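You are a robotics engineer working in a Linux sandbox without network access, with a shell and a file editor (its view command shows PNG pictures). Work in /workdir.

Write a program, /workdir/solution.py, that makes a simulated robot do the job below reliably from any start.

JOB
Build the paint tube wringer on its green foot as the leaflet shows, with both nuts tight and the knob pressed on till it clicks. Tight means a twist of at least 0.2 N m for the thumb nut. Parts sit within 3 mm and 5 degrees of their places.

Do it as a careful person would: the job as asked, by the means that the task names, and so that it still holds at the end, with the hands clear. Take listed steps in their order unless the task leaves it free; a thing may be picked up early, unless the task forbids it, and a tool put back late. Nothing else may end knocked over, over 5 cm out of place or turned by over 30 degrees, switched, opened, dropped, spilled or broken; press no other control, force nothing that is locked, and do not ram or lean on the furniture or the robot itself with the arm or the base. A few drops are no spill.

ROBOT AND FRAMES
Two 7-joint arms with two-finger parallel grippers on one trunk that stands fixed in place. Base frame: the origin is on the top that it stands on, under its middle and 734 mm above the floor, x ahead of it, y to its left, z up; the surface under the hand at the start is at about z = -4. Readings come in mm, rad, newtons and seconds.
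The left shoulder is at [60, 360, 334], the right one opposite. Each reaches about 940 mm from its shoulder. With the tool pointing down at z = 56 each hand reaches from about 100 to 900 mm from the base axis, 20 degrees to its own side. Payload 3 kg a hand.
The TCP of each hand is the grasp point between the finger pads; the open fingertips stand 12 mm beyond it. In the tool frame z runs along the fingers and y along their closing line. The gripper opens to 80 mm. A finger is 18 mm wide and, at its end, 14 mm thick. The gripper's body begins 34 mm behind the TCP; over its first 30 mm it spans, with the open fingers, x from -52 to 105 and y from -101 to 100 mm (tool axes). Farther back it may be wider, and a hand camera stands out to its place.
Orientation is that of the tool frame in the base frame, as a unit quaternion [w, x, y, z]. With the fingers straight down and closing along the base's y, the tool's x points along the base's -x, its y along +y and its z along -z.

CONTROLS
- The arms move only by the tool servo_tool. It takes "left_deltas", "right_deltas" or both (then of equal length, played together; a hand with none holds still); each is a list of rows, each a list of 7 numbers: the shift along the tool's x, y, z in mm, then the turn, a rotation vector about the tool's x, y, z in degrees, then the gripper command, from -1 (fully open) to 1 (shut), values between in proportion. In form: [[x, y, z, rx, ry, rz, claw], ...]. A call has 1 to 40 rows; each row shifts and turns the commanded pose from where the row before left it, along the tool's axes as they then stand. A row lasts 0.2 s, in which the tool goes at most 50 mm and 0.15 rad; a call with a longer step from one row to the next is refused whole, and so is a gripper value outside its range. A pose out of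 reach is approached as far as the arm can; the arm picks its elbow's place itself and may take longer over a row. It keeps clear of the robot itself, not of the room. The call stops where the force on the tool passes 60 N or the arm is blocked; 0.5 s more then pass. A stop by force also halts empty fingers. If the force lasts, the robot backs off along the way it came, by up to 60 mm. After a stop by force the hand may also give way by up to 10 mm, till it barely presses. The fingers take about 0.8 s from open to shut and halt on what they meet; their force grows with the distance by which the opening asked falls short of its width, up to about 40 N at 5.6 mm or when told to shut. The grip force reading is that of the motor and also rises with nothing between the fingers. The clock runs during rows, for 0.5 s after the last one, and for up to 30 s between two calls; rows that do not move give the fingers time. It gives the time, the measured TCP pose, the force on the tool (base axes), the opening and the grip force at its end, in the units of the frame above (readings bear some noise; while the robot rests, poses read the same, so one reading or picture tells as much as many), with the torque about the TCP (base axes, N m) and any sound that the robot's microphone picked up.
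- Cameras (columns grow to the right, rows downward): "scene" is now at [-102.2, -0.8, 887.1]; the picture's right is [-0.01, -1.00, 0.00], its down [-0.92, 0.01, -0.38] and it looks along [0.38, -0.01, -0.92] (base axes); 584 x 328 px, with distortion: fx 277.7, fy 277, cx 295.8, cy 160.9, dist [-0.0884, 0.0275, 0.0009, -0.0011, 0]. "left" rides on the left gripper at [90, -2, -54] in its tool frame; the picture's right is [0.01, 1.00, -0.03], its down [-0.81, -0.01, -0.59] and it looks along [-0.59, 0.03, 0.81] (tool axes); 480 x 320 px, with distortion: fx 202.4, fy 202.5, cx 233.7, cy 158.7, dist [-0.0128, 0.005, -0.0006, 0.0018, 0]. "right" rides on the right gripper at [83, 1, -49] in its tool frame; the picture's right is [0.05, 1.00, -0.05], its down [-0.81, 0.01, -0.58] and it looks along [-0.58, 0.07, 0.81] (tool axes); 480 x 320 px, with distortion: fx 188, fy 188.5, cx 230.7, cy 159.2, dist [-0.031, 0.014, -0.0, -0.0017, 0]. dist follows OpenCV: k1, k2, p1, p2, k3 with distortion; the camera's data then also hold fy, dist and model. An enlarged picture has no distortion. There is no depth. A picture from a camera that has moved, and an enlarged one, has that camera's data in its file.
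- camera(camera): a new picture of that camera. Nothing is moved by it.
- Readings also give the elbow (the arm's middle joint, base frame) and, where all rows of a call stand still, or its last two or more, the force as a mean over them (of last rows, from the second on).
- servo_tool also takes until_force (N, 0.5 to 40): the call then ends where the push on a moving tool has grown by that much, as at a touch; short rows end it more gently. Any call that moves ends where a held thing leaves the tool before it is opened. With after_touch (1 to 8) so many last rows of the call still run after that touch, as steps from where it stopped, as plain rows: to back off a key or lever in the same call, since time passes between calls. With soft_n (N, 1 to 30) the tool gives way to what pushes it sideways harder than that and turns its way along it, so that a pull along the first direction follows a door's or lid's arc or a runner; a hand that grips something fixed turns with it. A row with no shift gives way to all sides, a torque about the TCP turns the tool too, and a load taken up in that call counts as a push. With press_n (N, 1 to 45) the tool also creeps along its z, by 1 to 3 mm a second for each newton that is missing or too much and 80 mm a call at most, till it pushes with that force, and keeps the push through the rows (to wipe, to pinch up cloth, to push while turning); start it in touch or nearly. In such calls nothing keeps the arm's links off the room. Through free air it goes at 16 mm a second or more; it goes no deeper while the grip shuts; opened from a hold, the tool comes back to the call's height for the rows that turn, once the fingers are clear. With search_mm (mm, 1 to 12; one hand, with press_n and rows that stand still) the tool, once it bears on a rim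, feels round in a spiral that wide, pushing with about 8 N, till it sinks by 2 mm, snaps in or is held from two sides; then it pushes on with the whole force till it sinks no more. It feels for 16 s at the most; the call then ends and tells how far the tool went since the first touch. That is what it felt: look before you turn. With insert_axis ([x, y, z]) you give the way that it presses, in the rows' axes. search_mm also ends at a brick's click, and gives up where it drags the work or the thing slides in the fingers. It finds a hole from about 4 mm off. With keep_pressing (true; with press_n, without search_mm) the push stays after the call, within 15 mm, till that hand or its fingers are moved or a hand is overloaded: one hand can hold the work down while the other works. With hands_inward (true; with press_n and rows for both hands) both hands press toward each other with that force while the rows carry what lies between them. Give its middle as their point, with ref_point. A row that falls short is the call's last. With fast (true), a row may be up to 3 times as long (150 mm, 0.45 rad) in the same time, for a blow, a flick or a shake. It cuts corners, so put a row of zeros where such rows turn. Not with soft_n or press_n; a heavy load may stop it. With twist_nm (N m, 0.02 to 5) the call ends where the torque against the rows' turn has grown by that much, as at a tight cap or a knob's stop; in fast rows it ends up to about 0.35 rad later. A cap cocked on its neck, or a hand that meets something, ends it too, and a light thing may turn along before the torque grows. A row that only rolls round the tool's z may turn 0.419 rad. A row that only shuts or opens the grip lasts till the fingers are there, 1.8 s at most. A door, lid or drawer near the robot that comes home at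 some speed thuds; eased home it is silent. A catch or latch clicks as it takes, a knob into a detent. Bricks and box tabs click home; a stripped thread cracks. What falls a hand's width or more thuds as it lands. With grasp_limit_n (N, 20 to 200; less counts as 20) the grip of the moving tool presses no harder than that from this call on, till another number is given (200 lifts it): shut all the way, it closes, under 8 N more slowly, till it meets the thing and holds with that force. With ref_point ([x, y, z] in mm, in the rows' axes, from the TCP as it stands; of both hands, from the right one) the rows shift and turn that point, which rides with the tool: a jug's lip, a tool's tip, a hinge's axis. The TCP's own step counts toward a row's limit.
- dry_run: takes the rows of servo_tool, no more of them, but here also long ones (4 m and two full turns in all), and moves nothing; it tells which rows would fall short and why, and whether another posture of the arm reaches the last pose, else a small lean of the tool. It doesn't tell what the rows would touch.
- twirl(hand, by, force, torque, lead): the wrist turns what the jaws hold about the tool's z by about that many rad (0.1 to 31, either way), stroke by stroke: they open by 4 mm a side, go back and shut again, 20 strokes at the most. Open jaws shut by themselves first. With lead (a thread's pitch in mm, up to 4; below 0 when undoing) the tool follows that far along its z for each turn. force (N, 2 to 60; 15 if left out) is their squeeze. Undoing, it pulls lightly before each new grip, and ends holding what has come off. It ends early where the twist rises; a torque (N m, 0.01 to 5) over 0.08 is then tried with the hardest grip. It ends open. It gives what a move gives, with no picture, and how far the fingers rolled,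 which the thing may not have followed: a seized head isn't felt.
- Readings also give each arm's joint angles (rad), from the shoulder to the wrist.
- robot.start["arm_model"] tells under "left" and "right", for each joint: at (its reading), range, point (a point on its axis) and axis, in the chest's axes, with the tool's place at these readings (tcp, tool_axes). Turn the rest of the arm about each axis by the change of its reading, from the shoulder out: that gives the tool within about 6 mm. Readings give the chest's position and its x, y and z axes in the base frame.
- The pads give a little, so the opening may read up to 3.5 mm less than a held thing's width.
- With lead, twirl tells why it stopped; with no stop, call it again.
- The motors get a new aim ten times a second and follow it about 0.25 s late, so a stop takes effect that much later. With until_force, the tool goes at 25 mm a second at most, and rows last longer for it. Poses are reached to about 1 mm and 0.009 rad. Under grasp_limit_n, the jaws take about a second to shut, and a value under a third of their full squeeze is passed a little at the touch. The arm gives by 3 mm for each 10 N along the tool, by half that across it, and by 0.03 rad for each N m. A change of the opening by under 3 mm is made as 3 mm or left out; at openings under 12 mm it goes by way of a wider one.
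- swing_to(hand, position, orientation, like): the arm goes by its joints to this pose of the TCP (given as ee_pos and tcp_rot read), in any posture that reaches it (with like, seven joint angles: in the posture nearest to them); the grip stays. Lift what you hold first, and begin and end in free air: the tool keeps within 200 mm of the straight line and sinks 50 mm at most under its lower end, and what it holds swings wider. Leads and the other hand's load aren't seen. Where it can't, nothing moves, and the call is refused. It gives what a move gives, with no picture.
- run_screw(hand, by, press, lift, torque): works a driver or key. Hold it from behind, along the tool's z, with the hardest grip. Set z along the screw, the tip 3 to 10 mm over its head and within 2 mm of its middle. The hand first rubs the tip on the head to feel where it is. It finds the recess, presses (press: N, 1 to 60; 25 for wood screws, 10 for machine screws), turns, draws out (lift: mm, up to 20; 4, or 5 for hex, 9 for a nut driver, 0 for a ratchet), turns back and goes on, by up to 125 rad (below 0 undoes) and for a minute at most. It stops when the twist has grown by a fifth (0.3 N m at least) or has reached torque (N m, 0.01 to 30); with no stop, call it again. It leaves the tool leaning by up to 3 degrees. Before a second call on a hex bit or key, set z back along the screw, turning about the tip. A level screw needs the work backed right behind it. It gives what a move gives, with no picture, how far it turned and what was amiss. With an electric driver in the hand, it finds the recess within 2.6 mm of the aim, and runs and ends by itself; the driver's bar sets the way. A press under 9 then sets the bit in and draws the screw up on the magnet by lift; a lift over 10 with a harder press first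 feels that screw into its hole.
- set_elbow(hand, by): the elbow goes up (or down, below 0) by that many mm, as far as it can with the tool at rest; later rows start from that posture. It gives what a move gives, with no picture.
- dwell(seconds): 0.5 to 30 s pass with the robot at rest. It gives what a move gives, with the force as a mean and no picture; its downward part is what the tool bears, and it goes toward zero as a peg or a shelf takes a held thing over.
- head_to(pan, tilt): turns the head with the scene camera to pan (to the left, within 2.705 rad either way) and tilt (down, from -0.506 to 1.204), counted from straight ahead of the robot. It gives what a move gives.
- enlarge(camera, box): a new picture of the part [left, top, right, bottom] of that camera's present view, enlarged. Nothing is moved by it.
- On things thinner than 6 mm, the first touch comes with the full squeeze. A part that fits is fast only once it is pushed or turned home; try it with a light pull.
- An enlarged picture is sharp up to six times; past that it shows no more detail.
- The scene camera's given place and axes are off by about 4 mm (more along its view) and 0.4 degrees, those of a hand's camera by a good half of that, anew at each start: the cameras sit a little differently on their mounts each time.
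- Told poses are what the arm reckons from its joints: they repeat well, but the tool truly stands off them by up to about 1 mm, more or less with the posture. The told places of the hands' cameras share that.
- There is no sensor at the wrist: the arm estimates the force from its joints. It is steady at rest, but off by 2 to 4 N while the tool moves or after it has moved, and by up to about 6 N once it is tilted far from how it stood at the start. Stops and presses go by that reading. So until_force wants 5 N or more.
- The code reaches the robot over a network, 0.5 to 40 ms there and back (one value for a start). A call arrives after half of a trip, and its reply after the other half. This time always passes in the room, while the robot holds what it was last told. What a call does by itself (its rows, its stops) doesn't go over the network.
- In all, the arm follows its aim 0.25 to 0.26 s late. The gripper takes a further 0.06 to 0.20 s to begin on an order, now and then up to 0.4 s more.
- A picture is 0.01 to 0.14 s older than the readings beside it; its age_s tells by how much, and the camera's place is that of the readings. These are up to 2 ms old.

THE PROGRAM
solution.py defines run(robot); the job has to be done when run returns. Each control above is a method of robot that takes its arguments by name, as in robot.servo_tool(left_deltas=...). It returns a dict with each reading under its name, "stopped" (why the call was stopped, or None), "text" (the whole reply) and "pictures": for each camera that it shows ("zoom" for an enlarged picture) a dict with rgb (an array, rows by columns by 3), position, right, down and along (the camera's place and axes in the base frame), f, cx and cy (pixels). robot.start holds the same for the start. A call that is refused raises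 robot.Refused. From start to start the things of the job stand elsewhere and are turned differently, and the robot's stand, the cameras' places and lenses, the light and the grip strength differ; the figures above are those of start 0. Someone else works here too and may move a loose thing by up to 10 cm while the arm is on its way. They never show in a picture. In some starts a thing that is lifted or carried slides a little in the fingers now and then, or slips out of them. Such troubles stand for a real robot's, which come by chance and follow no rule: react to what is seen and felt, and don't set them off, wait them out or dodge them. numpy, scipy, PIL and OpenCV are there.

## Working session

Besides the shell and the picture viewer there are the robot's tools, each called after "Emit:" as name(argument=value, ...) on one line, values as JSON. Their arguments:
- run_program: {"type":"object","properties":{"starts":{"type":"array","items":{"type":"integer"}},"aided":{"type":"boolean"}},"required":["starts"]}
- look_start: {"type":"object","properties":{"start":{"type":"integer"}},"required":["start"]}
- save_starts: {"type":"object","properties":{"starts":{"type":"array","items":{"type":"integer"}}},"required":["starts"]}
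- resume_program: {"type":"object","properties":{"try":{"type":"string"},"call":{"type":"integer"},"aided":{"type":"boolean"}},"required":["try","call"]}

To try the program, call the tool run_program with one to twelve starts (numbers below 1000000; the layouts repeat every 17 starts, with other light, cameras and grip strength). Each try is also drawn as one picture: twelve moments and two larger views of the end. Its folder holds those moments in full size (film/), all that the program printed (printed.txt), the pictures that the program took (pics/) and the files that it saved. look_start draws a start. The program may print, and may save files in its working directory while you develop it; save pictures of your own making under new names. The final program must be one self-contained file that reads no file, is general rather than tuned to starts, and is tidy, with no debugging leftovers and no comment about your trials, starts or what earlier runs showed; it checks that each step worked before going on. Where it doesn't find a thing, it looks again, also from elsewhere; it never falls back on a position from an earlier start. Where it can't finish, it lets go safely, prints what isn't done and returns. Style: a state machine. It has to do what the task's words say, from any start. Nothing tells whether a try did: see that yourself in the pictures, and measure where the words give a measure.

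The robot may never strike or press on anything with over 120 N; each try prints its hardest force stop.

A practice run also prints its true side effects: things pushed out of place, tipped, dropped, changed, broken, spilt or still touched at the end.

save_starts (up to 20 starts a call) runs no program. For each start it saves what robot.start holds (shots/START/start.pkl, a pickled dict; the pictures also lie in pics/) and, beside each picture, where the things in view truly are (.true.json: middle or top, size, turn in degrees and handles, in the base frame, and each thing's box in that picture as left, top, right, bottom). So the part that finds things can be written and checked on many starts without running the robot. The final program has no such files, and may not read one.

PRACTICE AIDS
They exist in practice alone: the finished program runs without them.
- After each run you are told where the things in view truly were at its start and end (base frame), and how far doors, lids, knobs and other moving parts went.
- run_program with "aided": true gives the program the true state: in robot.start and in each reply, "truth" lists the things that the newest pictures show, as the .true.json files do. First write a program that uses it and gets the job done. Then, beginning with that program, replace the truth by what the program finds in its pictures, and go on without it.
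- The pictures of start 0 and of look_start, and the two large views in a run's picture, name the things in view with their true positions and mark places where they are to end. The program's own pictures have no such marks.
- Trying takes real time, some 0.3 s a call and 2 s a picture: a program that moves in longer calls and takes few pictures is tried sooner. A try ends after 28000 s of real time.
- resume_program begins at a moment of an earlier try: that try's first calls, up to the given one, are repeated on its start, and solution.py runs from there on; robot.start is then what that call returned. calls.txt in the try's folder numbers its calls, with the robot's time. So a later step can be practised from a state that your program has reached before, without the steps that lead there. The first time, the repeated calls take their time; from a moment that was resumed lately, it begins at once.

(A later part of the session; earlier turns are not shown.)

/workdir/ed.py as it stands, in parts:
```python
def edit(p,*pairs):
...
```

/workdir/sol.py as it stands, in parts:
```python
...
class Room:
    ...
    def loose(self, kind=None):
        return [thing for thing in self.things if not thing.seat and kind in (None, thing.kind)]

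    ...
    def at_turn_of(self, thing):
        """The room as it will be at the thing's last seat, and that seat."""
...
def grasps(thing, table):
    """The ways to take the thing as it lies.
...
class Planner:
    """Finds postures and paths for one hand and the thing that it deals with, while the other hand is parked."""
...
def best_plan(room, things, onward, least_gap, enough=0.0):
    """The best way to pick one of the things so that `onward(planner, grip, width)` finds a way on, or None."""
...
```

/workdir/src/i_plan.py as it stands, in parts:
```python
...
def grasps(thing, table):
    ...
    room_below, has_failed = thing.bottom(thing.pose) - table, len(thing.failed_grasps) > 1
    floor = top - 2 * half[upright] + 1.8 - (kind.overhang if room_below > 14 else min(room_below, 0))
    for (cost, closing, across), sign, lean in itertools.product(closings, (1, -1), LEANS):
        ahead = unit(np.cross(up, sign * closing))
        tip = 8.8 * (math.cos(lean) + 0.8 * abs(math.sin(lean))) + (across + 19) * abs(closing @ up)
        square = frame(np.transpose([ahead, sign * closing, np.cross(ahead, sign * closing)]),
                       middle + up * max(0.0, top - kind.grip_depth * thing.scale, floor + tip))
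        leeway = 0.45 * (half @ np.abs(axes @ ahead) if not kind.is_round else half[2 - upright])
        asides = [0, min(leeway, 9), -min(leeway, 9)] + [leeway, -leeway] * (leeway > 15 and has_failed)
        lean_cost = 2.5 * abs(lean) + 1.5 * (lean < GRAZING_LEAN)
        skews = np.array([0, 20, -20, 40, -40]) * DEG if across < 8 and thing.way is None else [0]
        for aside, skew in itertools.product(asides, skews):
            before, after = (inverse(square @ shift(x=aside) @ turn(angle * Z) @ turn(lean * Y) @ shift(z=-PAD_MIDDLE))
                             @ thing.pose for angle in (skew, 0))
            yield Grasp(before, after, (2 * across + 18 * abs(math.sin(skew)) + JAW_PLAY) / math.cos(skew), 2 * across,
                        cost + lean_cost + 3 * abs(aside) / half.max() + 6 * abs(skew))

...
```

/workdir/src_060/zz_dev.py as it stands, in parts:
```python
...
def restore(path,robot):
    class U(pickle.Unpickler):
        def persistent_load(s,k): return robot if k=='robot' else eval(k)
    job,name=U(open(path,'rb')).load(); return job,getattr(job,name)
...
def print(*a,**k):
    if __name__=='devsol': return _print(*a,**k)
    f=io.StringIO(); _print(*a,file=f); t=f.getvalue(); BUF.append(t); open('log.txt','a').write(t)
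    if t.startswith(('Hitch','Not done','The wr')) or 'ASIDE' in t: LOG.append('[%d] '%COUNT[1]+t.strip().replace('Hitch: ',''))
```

```bash
cd /workdir; cat plantest.py; cat dev.py; cat build.py; ls runs | tail -30
```

```text
from world import *; import time
D=load()
import sys
for k in [int(a) for a in sys.argv[1:]] or D:
    R=world(k,D); out=[]; T=time.time(); tr=0; eye=np.array([-102,0,887.])
    def do(p,on):
        global tr
        t=p.thing; t0=time.time(); pl=Planner(R,p.hand,t); g=p.grasp.after; r1=Planner(R,p.hand).route(p.reach.posture); p.hand.posture=p.reach.posture; p.hand.width=p.grasp.width; m=on(pl,g,p.grasp.width); r2=pl.route(m.posture,g); p.hand.posture=PARKED; tr+=time.time()-t0
        out.append('%s%.0f/%.0f:%.1f[%s%s]'%(p.hand.name[0],lean_of(p.reach.pose)/DEG,lean_of(m.pose)/DEG,p.cost,len(r1) if r1 else 'X',len(r2) if r2 else 'X')); t.pose=m.pose@g
    def aside(t):
        on=functools.partial(Planner.setting_down,spots=free_spots(R,t,eye)[:3]); p=best_plan(R,[t],on,1.5)
        out.append('ASIDE(%s %s'%(t.kind.name,t.place[:2].round()))
        if p: do(p,on)
        out.append('->%s)'%t.place[:2].round())
    for t in R.loose():
        if distance(t.pose,R.foot.pose)<200:
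            later,seat=R.at_turn_of(t)
            if not best_plan(later,[t],functools.partial(Planner.mounting,seat=seat),1.5,math.inf): out.append('PRE'); aside(t)
    for seat in SEATS:
        ts=R.loose(seat.kind)
        if not ts: out.append('(none)'); R.things.append(Thing(seat.kind,R.goal(seat),R.scale,seat)); continue
        on=functools.partial(Planner.mounting,seat=seat)
        p=best_plan(R,ts,on,1.5)
        if not p: aside(ts[0]); p=best_plan(R,ts,on,1.5)
        t=p.thing if p else ts[0]
        if p: do(p,on)
        else: out.append('FAIL(%s %s)'%(seat.kind.name,t.place[:2]))
        t.pose=R.goal(seat); t.seat=seat
    print(k,'%.0fs %.0fs'%(time.time()-T,tr),*out,flush=True)
# offline access to the dev build (restore saved jobs)
import types,build
G={'__name__':'devsol'}
import sys
m=types.ModuleType('devsol'); sys.modules['devsol']=m
exec(compile(build.source(True),'solution.py','exec'),m.__dict__)
globals().update({k:v for k,v in m.__dict__.items() if not k.startswith('__')})
import glob,sys
def source(dev=True,upto='zzzz'):
    fs=[f for f in sorted(glob.glob('/workdir/src/*.py')) if (dev or 'zz_' not in f) and f.split('/')[-1]<upto]
    return ''.join(l for f in fs for l in open(f) if dev or not l.rstrip().endswith('# DEV'))
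if __name__=='__main__':
    s=source('final' not in sys.argv)
    for a in sys.argv[1:]:
        if a.endswith('.py'): s+='\n'+open(a).read()
    open('/workdir/solution.py','w').write(s.rstrip('\n')+'\n'); compile(s,'solution.py','exec')
    open('/workdir/sol.py','w').write(source(False))
060_start527
060_start528
060_start529
060_start530
060_start531
060_start532
061_start203714
061_start219437
061_start24050
061_start258505
061_start343797
061_start374585
061_start389840
061_start468773
061_start577261
061_start784418
061_start789268
061_start912721
062_start374192
062_start384423
062_start415220
062_start417363
062_start47882
062_start530977
062_start558648
062_start567902
062_start637213
062_start89553
062_start912721
062_start919143
```

```bash
cd /workdir; python3 - <<'E'
from ed import edit
edit('i_plan.py',("+ [leeway, -leeway] * (leeway > 15 and has_failed)","+ ([leeway, -leeway] if has_failed and leeway > 15 else [])"))
E
awk 'length>120' src/i_plan.py; sed -n 362,410p src/i_plan.py; grep -n "failed_grasps" src/*.py; python3 build.py; timeout 500 python3 - 8 < plantest.py; ls runs/061_start912721 | head -30; cat runs/061_start912721/printed.txt
```

```text
def free_spots(room, thing, eye):
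    """Places near the foot where the table is seen to be bare, the best for the thing first."""
    grid = room.grid(330, 30)
    grid = grid[in_sight(eye, grid, room.blockers(eye), 10)]
    tall = gaps(grid[:, None] + 10 * Z, room.tall(), far=110)
    any_gap = gaps(grid[:, None] + 10 * Z, room.solids() + room.clutter, far=thing.radius + 45) - thing.radius
    costs = np.linalg.norm(grid - thing.place, axis=1) / 12 - tall - 2 * any_gap
    spots = []
    for k in np.argsort(costs):
        if any_gap[k] > 15 and all(np.linalg.norm(grid[k, :2] - spot) > 100 for spot in spots):
            spots.append(grid[k, :2])
    return spots


def best_plan(room, things, onward, least_gap, enough=0.0):
    """The best way to pick one of the things so that `onward(planner, grip, width)` finds a way on, or None."""
    options = []
    for thing, hand in itertools.product(things, room.hands):
        planner = Planner(room, hand, thing, least_gap)
        for grasp in grasps(thing, room.table):
            pose = thing.pose @ inverse(grasp.before)
            failures = sum(1 + 4 * (angle_between(pose, failed) < 25 * DEG and distance(pose, failed) < 22)
                           for by, failed in thing.failed_grasps if by is hand)
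            options.append((grasp.cost + hand.burden + failures, grasp, planner))
    best, ways_on = None, {}
    for cost, grasp, planner in sorted(options, key=lambda option: option[0]):
        if best and best.cost < max(enough, cost + min(8, *(way.cost for way in ways_on.values() if way)) + 0.5):
            break
        turned = grasp.after[:3, 2] if planner.thing.kind.is_round else grasp.after[:3, :3].ravel()
        key = (planner.hand, *np.round(10 * turned), *grasp.after[:3, 3].round())
        reach = planner.picking(grasp) if ways_on.get(key, True) else None
        if reach and key not in ways_on:
            ways_on[key] = onward(planner, grasp.after, grasp.width)
        if reach and ways_on[key]:
            total = cost + reach.cost + ways_on[key].cost
            if not best or total < best.cost:
                best = Plan(planner.hand, planner.thing, grasp, reach, ways_on[key], total)
    return best
src/g_room.py:14:        self.failed_grasps = []     # hand and pose
src/i_plan.py:76:    room_below, has_failed = thing.bottom(thing.pose) - table, len(thing.failed_grasps) > 1
src/i_plan.py:384:                           for by, failed in thing.failed_grasps if by is hand)
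src/k_job.py:218:        self.failed, thing.failed_grasps, thing.way = None, [], None
src/k_job.py:225:        self.thing.failed_grasps.append((hand, plan.reach.pose))
src/k_job.py:239:                thing.failed_grasps.pop()
src/k_job.py:295:        thing.failed_grasps = []
src/k_job.py:424:        self.thing.way, self.thing.failed_grasps = self.room.way(self.seat), []
8 26s 5s r0/0:5.0[42] r15/15:7.2[32] r0/0:5.3[32] r0/0:2.0[33] l15/15:2.7[32] l0/0:0.5[22] l0/0:1.1[22] l15/15:6.6[32] l0/0:2.0[41] r0/0:3.9[22] r0/0:3.6[22] r21/15:5.8[12]
calls.txt
film
film.png
pics
printed.txt
solution.py
Hitch: the brass saddle slipped out of the fingers.
Hitch: the top block slipped out of the fingers.
Hitch: the top block is not where it was.
Hitch: the bridge plate slipped out of the fingers.
Hitch: the bridge plate needs another grasp.
Hitch: the fingers did not come round the bridge plate.
Hitch: the bridge plate needs another grasp.
Hitch: the fingers did not come round the bridge plate.
Hitch: the fingers did not come round the bridge plate.
Hitch: the fingers did not come round the bridge plate.
Hitch: the fingers did not come round the bridge plate.
Hitch: the arm did not go the planned way.
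Hitch: the fingers did not come round the bridge plate.
Hitch: the fingers did not come round the bridge plate.
Hitch: the fingers did not come round the bridge plate.
Hitch: the fingers did not come round the bridge plate.
Hitch: the fingers did not come round the bridge plate.
Hitch: the fingers did not come round the bridge plate.
Hitch: the fingers did not come round the bridge plate.
The wringer is built.
```

```bash
cd /workdir; cat > /tmp/t.py <<'E'
from dev import *
import glob,time
p=sorted(glob.glob('runs/060_start527/job*.pkl'))[1]
job,state=restore(p,None)
R=job.room
for t in R.loose():
    a=len(list(grasps(t,R.table)))
    t.failed_grasps=[(R.hands[0],t.pose),(R.hands[1],t.pose)]
    b=len(list(grasps(t,R.table)))
    later,seat=R.at_turn_of(t)
    t0=time.time()
    pl=best_plan(later,[t],functools.partial(Planner.mounting,seat=seat),1.5)
    print(t.kind.name,a,b,pl and round(pl.cost,1),round(time.time()-t0,1))
    t.failed_grasps=[]
E
timeout 550 python3 - < /tmp/t.py; sed -n 170,300p src/k_job.py
```

```text
drive roller 198 330 5.8 0.8
top block 396 396 3.5 1.6
top block 396 396 6.2 1.3
spacer block 396 396 4.6 2.7
top roller 198 330 1.8 0.3
brass saddle 396 396 4.6 0.5
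thumb nut 396 396 6.0 2.7
knob 198 198 5.1 0.3
spacer block 396 396 3.7 0.3
bridge plate 66 110 1.4 0.2
brass saddle 396 396 6.8 0.9
thumb nut 396 396 6.2 0.6
        seat = room.open_seats()[0]
        things = room.next_things()
        if not things:
            return self.survey
        for thing in [] if room.strays() else room.loose():
            if not thing.may_wait and distance(thing.pose, room.foot.pose) < 200:
                thing.may_wait = True
                later, its_seat = room.at_turn_of(thing)
                direct = self.plan_mounting(later, [thing], its_seat, EASY)
                if self.adopt_detour(later, [thing], its_seat, direct):
                    return self.approach
        direct = self.plan_mounting(room, things, seat) if things[0].kind is seat.kind else None
        if self.adopt_detour(room, things, seat, direct):
            return self.approach
        if direct:
            self.adopt(direct, seat, self.mounting(seat))
            return self.approach
        if self.adopt_detour(room, self.in_the_way_of(things[0]), seat, None):
            return self.approach
        return self.drag if self.failed == self.reconsider else self.reconsider

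    def reconsider(self):
        """Takes a close look at parts that seem out of every hand's reach."""
        things = self.room.next_things()
        for hand in self.room.hands:
            hand.barred = []
        for thing in things:
            if thing in self.room.things and any(self.vantages(thing.place, 200)):
                self.look_round(thing)
        raise Hitch(f"no hand can get at the {things[0].kind.name}", weight=2)

    def drag(self):
        """Slides a part that can't be grasped into the open, with the shut fingers pressing on it."""
        room = self.room
        self.thing = thing = room.next_things()[0]
        step = Planner(room, self.hand, thing).slide_out()
        if step is None:
            raise Hitch(f"the {thing.kind.name} is shut in")
        hand, reach = self.bring_best_hand(thing, Planner.dragging, step)
        hand.set_jaws(0)
        self.way_back = reach.start
        self.move(nudged(reach.pose, 8 * unit(reach.way_out)), 50)
        hand.move(nudged(reach.pose, -8 * unit(reach.way_out)), 10, until_force=5)
        hand.move(nudged(hand.aim, step), 30, press_n=8)
        thing.pose = nudged(thing.pose, (hand.pose - reach.pose)[:3, 3] * (1, 1, 0))
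        hand.aim, self.way_back = hand.pose, nudged(hand.pose, reach.way_out)
        self.back_out()
        hand.set_jaws(WIDE_OPEN)
        self.failed, thing.failed_grasps, thing.way = None, [], None
        self.look_round(thing)
        return self.choose

    def approach(self):
        plan, hand = self.plan, self.plan.hand
        self.take_turn(hand)
        self.thing.failed_grasps.append((hand, plan.reach.pose))
        self.go_to(plan.reach)
        hand.set_jaws(plan.grasp.opening)
        return self.inspect

    def inspect(self):
        """Measures the thing and its neighbours from close by, as any of them may have been moved."""
        hand, thing = self.hand, self.thing
        self.first_view = self.look_round(thing)
        if not self.first_view:
            raise Hitch(f"the {thing.kind.name} is not where it was")
        reach = Planner(self.room, hand, thing).picking(self.plan.grasp)
        if not reach or distance(reach.start, hand.pose) > 40 or angle_between(reach.start, hand.pose) > 20 * DEG:
            if not self.hitches:
                thing.failed_grasps.pop()
            raise Hitch(f"the {thing.kind.name} needs another grasp")
        self.reach, self.way_back = reach, hand.aim
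        return self.grasp

    def grasp(self):
        hand, thing, grasp = self.hand, self.thing, self.plan.grasp
        if distance(self.reach.start, hand.pose) > 6:
            self.move(self.reach.start, 70)
        self.move(nudged(self.reach.pose, 24 * unit(self.reach.way_out)), 70)
        view = self.look_at(thing, 6)
        old = thing.pose  # DEV
        seeds = nearer_and_farther(thing.pose, self.first_view)
        _, thing.pose = best_fit(thing.shape, seeds, [self.first_view, view], doubts(3, (1, 1, 3)), reach=2.0)
        note('near', thing, [view], old=old)  # DEV
        if support(thing.shape, thing.pose, [view], slack=0.5) < 0.35:
            raise Hitch(f"the {thing.kind.name} has moved")
        pose = thing.pose @ inverse(grasp.before)
        if not hand.move(pose, 25, until_force=10):
            if distance(hand.pose, pose) > max(thing.kind.overhang, 2.0):
                raise Hitch(f"the fingers did not come round the {thing.kind.name}")
            self.move(nudged(hand.pose, 1.2 * Z), 25)
        hand.set_jaws(0)
        if not -3.5 < hand.width - grasp.width < 2.5:
            hand.set_jaws(grasp.opening)
            raise Hitch(f"the jaws missed the {thing.kind.name}")
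        self.grip, self.misses = inverse(hand.pose) @ pose @ grasp.after, 0
        self.is_fast = self.roller_shifted = False
        self.way_back = nudged(hand.aim, self.reach.way_out)
        if thing.way is None:
            self.move(nudged(hand.aim, 5 * Z), 25)
        thing.way = None
        self.back_out()
        return self.carry

    def carry(self):
        self.measure_grip()
        self.reach = self.onward(Planner(self.room, self.hand, self.thing), self.grip, self.plan.grasp.width)
        if not self.reach or (self.seat and self.misses >= len(DITHER)):
            self.seat, self.onward = None, self.setting_down(self.thing)
            self.hand.handicap += self.misses / 2
            raise Hitch(f"the {self.thing.kind.name} has to be taken anew")
        self.target = self.reach.pose @ self.grip
        self.go_to(self.reach)
        return self.align if self.seat else self.set_down

    def set_down(self):
        hand, thing = self.hand, self.thing
        self.measure_grip()
        self.way_back = hand.aim
        height = thing.bottom(thing.pose) - self.room.table
        self.move(nudged(hand.aim, (18 - height) * Z), 70)
        hand.move(nudged(hand.aim, -18.5 * Z), 15, until_force=6)
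        self.release()
        self.back_out()
        self.shifts += 1
        thing.failed_grasps = []
        if not relocate(self.room, thing, hand.look):
            self.lose(thing)
        return self.choose

    # ---- states that fit a part
```

```bash
cd /workdir; python3 build.py final; python3 - < lint.py; wc solution.py; diff solution.py final_060.py | head -40; tail -60 solution.py
```

```text
attrs stored only {'weight'}
undefined set()
long [] lines 2431
['                print(f"Hitch: {hitch}.")', '        print("The wringer is built.")', '        print("Not done:", ", ".join(seat.name for seat in self.room.open_seats()) or "parking the arms")']
  2431  14801 123054 solution.py
1376,1380c1376
<     """The ways to take the thing as it lies.
< 
<     A thin, free one may be taken askew, for the jaws turn it straight. A long one may be taken nearer to an end,
<     once other grasps have failed.
<     """
---
>     """The ways to take the thing as it lies. A thin, free one may be taken askew, for the jaws turn it straight."""
1394c1390
<     room_below, has_failed = thing.bottom(thing.pose) - table, len(thing.failed_grasps) > 1
---
>     room_below = thing.bottom(thing.pose) - table
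1401,1402c1397
<         leeway = 0.45 * (half @ np.abs(axes @ ahead) if not kind.is_round else half[2 - upright])
<         asides = [0, min(leeway, 9), -min(leeway, 9)] + ([leeway, -leeway] if has_failed and leeway > 15 else [])
---
>         leeway = min(0.45 * (half @ np.abs(axes @ ahead) if not kind.is_round else half[2 - upright]), 9)
1405c1400
<         for aside, skew in itertools.product(asides, skews):
---
>         for aside, skew in itertools.product((0, leeway, -leeway), skews):
1701c1696
<             failures = sum(1 + 4 * (angle_between(pose, failed) < 25 * DEG and distance(pose, failed) < 22)
---
>             failures = sum(1 + 4 * (angle_between(pose, failed) < 25 * DEG)

    def put_straight_down(self):
        hand, start = self.hand, self.hand.aim
        if self.grip is not None and self.jaws_hold():
            height = self.thing.bottom(hand.pose @ self.grip) - self.room.table
            hand.move(nudged(start, -height * Z), 25, until_force=8)
            hand.set_jaws(hand.width + JAW_PLAY)
            hand.move(start, 50)
        self.grip = None

    def bring_best_hand(self, thing, find_reach, *details):
        """Takes the hand that has the easiest reach to the thing to the start of it; gives both."""
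        ways = [(hand, find_reach(Planner(self.room, hand, thing), *details)) for hand in self.room.hands]
        ways = [(hand, reach) for hand, reach in ways if reach]
        if not ways:
            raise Hitch(f"no hand has room over the {thing.kind.name}", weight=2)
        hand, reach = min(ways, key=lambda way: way[1].cost + way[0].burden + 2 * (way[0] is not self.hand))
        self.take_turn(hand)
        self.go_to(reach)
        return hand, reach

    def go_to(self, reach):
        hand = self.hand
        if distance(hand.pose, reach.start) < 15 and angle_between(hand.pose, reach.start) < 10 * DEG:
            self.move(reach.start, 70)
        else:
            self.travel(hand, reach.posture, reach.start)

    def take_turn(self, hand):
        """Makes this the working hand, with the other one out of its way."""
        self.park(self.room.other(hand))
        self.hand = hand

    def park(self, hand):
        if np.abs(hand.posture - hand.parked).max() > 0.2:
            self.travel(hand, hand.parked)

    def park_both(self):
        self.park(self.hand)
        self.park(self.room.other(self.hand))

    def travel(self, hand, posture, pose=None):
        grip = self.grip if hand is self.hand else None
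        route = Planner(self.room, hand, None if grip is None else self.thing).route(posture, grip)
        if route is None:
            hand.barred += [] if pose is None else [posture]
            raise Hitch("there is no free way for the arm")
        for stop in route:
            arrived = hand.swing(stop, pose if stop is route[-1] else None)
            if grip is not None:
                self.thing.pose = hand.pose @ grip
                self.feel_hold()
            if not arrived:
                hand.barred += [] if pose is None and stop is route[-1] else [stop]
                raise Hitch("the arm did not go the planned way")


def run(robot):
    job = Job(robot)
    job.run(job.prepare)
```

Emit:
run_program(starts=[912721])

```text
start 912721: the program ran to its end; ended at 954 s after 497 calls; force stops 0; side effects: none; picture: runs/063_start912721/film.png
truly, at the start (base frame, mm): brass saddle middle [146.0, 22.0, 12.0], turned 86.0 degrees; brass saddle middle [110.0, 130.0, 12.0], turned 143.0 degrees; spacer block middle [468.0, 67.0, 12.0], turned -144.0 degrees; spacer block middle [231.0, -141.0, 12.0], turned -138.0 degrees; top block middle [425.0, -70.0, 7.0], turned -57.0 degrees; top block middle [160.0, -214.0, 7.0], turned 116.0 degrees; drive roller middle [296.0, 177.0, 18.0], turned 149.0 degrees; top roller middle [353.0, 157.0, 18.0], turned -31.0 degrees; bridge plate middle [339.0, -304.0, 19.0], turned 118.0 degrees; thumb nut middle [328.0, -122.0, 5.0], turned -97.0 degrees; thumb nut middle [519.0, -353.0, 5.0], turned 43.0 degrees; winding knob middle [333.0, -400.0, 25.0], turned -157.0 degrees; leaflet middle [613.0, -17.0, 129.0], turned -94.0 degrees; roller board middle [327.0, 172.0, 3.0], turned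 -121.0 degrees
truly, at the end (base frame, mm): brass saddle middle [326.0, -47.0, 23.0], turned 86.0 degrees; spacer block middle [326.0, -47.0, 51.0], turned -94.0 degrees; top block middle [327.0, -47.0, 75.0], turned 86.0 degrees; drive roller middle [329.0, -9.0, 37.0], turned 176.0 degrees; top roller middle [329.0, 1.0, 65.0], turned -4.0 degrees; bridge plate middle [330.0, 1.0, 88.0], turned -94.0 degrees; thumb nut middle [341.0, -48.0, 98.0], turned 103.0 degrees; thumb nut middle [319.0, 50.0, 98.0], turned -85.0 degrees; winding knob middle [324.0, -74.0, 37.0], turned -4.0 degrees; steel cup middle [341.0, 536.0, 13.0], turned -147.0 degrees; steel cup middle [350.0, 611.0, 13.0], turned -150.0 degrees
Hitch: the left spacer block is not fast in its place.
Hitch: the top block is not where it was.
The wringer is built.
```

View /workdir/runs/063_start912721/film.png

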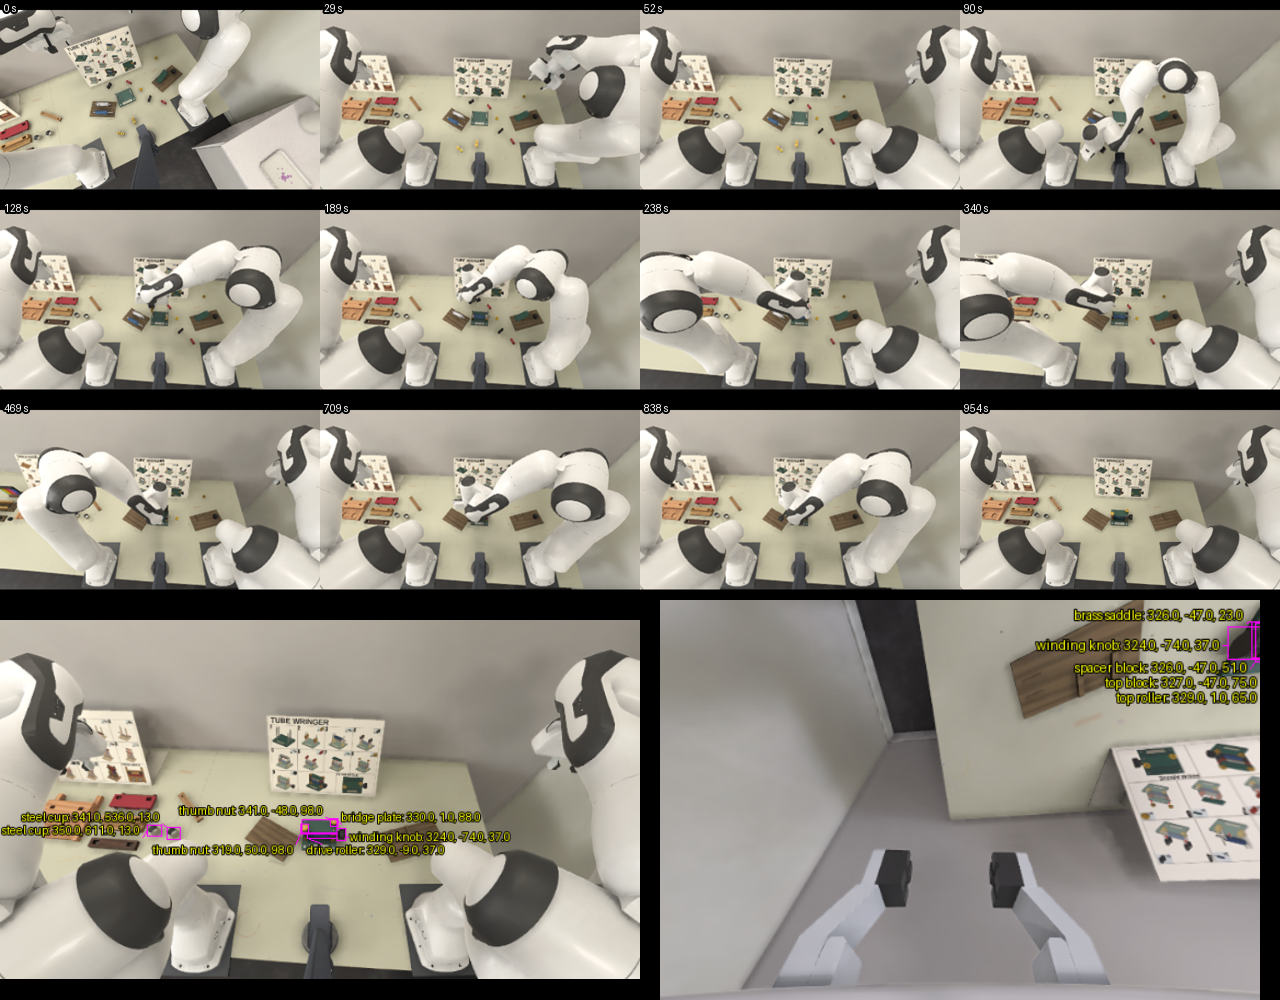

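```bash
cd /workdir; cat ends.py; ls runs/063_start912721/film; tail -30 runs/063_start912721/calls.txt | cut -c1-200
```

```text
import glob,sys,mont,cv2,numpy as np
ims=[]
for run in sorted(glob.glob('/workdir/runs/%s_start*'%sys.argv[1])):
    p=sorted(glob.glob(run+'/pics/*_zoom.png'),key=lambda s:int(s.split('/')[-1].split('_')[0]))
    im=cv2.imread(p[-3]); im=np.uint8(np.clip(255*(im*max(1,90/im.mean())/255)**0.75,0,255)); cv2.putText(im,run.split('start')[-1],(2,18),0,.7,(0,255,255),2); ims.append(im)
mont.montage(ims,'/tmp/s.png',3)
00_0s.png
01_29s.png
02_52s.png
03_90s.png
04_128s.png
05_189s.png
06_238s.png
07_340s.png
08_469s.png
09_709s.png
10_838s.png
11_954s.png
468 914.6 s enlarge
469 914.9 s enlarge
470 916.3 s servo_tool
471 916.3 s enlarge
472 917.9 s servo_tool
473 919.4 s servo_tool
474 920.1 s servo_tool
475 921.7 s servo_tool
476 921.7 s enlarge
477 924.9 s swing_to
478 927.4 s swing_to
479 928.2 s swing_to
480 929.2 s dwell
481 929.2 s enlarge
482 929.3 s enlarge
483 929.3 s enlarge
484 930.5 s servo_tool
485 936.6 s servo_tool
486 940.2 s servo_tool
487 941.0 s servo_tool
488 943.9 s servo_tool
489 944.6 s servo_tool
490 945.9 s servo_tool
491 947.6 s servo_tool
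492 947.6 s enlarge
493 947.6 s enlarge
494 947.6 s enlarge
495 950.1 s swing_to
496 952.2 s swing_to
497 954.5 s swing_to
```

```bash
cd /workdir; cp solution.py final_063.py; cp -r src src_063; python3 - <<'E'
import random,glob
used={int(p.split('start')[-1]) for p in glob.glob('runs/*_start*') if p.split('start')[-1].isdigit()}
r=random.SystemRandom(); out=[]
lay=list(range(17)); r.shuffle(lay)
for l in lay+[r.randrange(17) for _ in range(7)]:
    while True:
        n=r.randrange(1000,58000)*17+l
        if n not in used: out.append(n); break
print(out[:12],[n%17 for n in out[:12]]); print(out[12:],[n%17 for n in out[12:]])
E
```

```text
[153692, 916446, 335310, 197665, 578194, 709642, 944257, 70158, 783946, 364058, 610060, 205816] [12, 10, 2, 6, 7, 11, 9, 16, 8, 3, 15, 14]
[700655, 211246, 696146, 250275, 944049, 628539, 187103, 841771, 23450, 199166, 948927, 243319] [0, 4, 13, 1, 5, 15, 1, 16, 7, 11, 4, 15]
```

Emit:
run_program(starts=[153692,916446,335310,197665,578194,709642,944257,70158,783946,364058,610060,205816])

```text
start 153692: the simulator could not run this start; take another

start 916446: the simulator could not run this start; take another

start 335310: the simulator could not run this start; take another

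start 197665: the simulator could not run this start; take another

start 578194: the simulator could not run this start; take another

start 709642: the simulator could not run this start; take another

start 944257: the simulator could not run this start; take another

start 70158: the simulator could not run this start; take another

start 783946: the simulator could not run this start; take another

start 364058: the simulator could not run this start; take another

start 610060: the simulator could not run this start; take another

start 205816: the simulator could not run this start; take another
```

```bash
cd /workdir; df -h /workdir /tmp; df -i /workdir | tail -1; free -m; du -sh runs shots 2>/dev/null; ls -d runs/064* 2>/dev/null; ls -la runs/064* 2>/dev/null | head -20; ps -u $(id -u) -o pid,etime,rss,cmd --sort=-rss | head -8 | cut -c1-160
```

```text
Filesystem      Size  Used Avail Use% Mounted on
/dev/vda        252G   17G   65G  21% /
/dev/vda        252G   17G   65G  21% /
/dev/vda       16777216 157514 16619702    1% /
               total        used        free      shared  buff/cache   available
Mem:            3984         418        3162          13         699        3566
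Swap:              0           0           0
16G	runs
62M	shots
runs/064_start153692
runs/064_start197665
runs/064_start205816
runs/064_start335310
runs/064_start364058
runs/064_start578194
runs/064_start610060
runs/064_start70158
runs/064_start709642
runs/064_start783946
runs/064_start916446
runs/064_start944257
runs/064_start153692:
total 156
drwxr-xr-x   4 agent agent   4096 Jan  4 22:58 .
drwxr-xr-x 262 agent agent  12288 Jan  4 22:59 ..
drwxr-xr-x   2 agent agent  12288 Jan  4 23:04 .link
drwxr-xr-x   2 agent agent   4096 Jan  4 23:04 pics
-rw-r--r--   1 agent agent      0 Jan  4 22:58 printed.txt
-rw-r--r--   1 agent agent 123054 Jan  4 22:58 solution.py

runs/064_start197665:
total 156
drwxr-xr-x   4 agent agent   4096 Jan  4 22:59 .
drwxr-xr-x 262 agent agent  12288 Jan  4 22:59 ..
drwxr-xr-x   2 agent agent  12288 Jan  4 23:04 .link
drwxr-xr-x   2 agent agent   4096 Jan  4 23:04 pics
-rw-r--r--   1 agent agent      0 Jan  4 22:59 printed.txt
-rw-r--r--   1 agent agent 123054 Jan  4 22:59 solution.py

runs/064_start205816:
total 160
  PID     ELAPSED   RSS CMD
  451    15:24:10  5324 bash /dev/fd/3
16262       00:00  3956 ps -u 1000 -o pid,etime,rss,cmd --sort=-rss
16250       00:00  3572 bash /dev/fd/3
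16264       00:00  3392 cut -c1-160
16263       00:00  3248 head -8
16251       00:00  3212 bash /dev/fd/3
```

```bash
cd /workdir; for d in runs/064*; do echo "$d pics=$(ls $d/pics | wc -l) last=$(ls -t $d/pics | head -1) $(stat -c %y $d/pics | cut -c12-19) printed=[$(cat $d/printed.txt | tr '\n' ' ')]"; done
```

```text
runs/064_start153692 pics=168 last=000_left.json 23:04:23 printed=[]
runs/064_start197665 pics=150 last=000_left.json 23:04:22 printed=[]
runs/064_start205816 pics=148 last=000_left.json 23:04:20 printed=[Hitch: the brass saddle slipped out of the fingers. ]
runs/064_start335310 pics=98 last=000_left.json 23:03:23 printed=[]
runs/064_start364058 pics=102 last=000_left.json 23:02:38 printed=[]
runs/064_start578194 pics=126 last=000_left.json 23:04:22 printed=[]
runs/064_start610060 pics=150 last=000_left.json 23:04:20 printed=[]
runs/064_start70158 pics=152 last=000_left.json 23:04:22 printed=[]
runs/064_start709642 pics=160 last=000_left.json 23:04:23 printed=[]
runs/064_start783946 pics=178 last=000_left.json 23:04:21 printed=[]
runs/064_start916446 pics=188 last=000_left.json 23:04:21 printed=[]
runs/064_start944257 pics=152 last=000_left.json 23:04:18 printed=[]
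```

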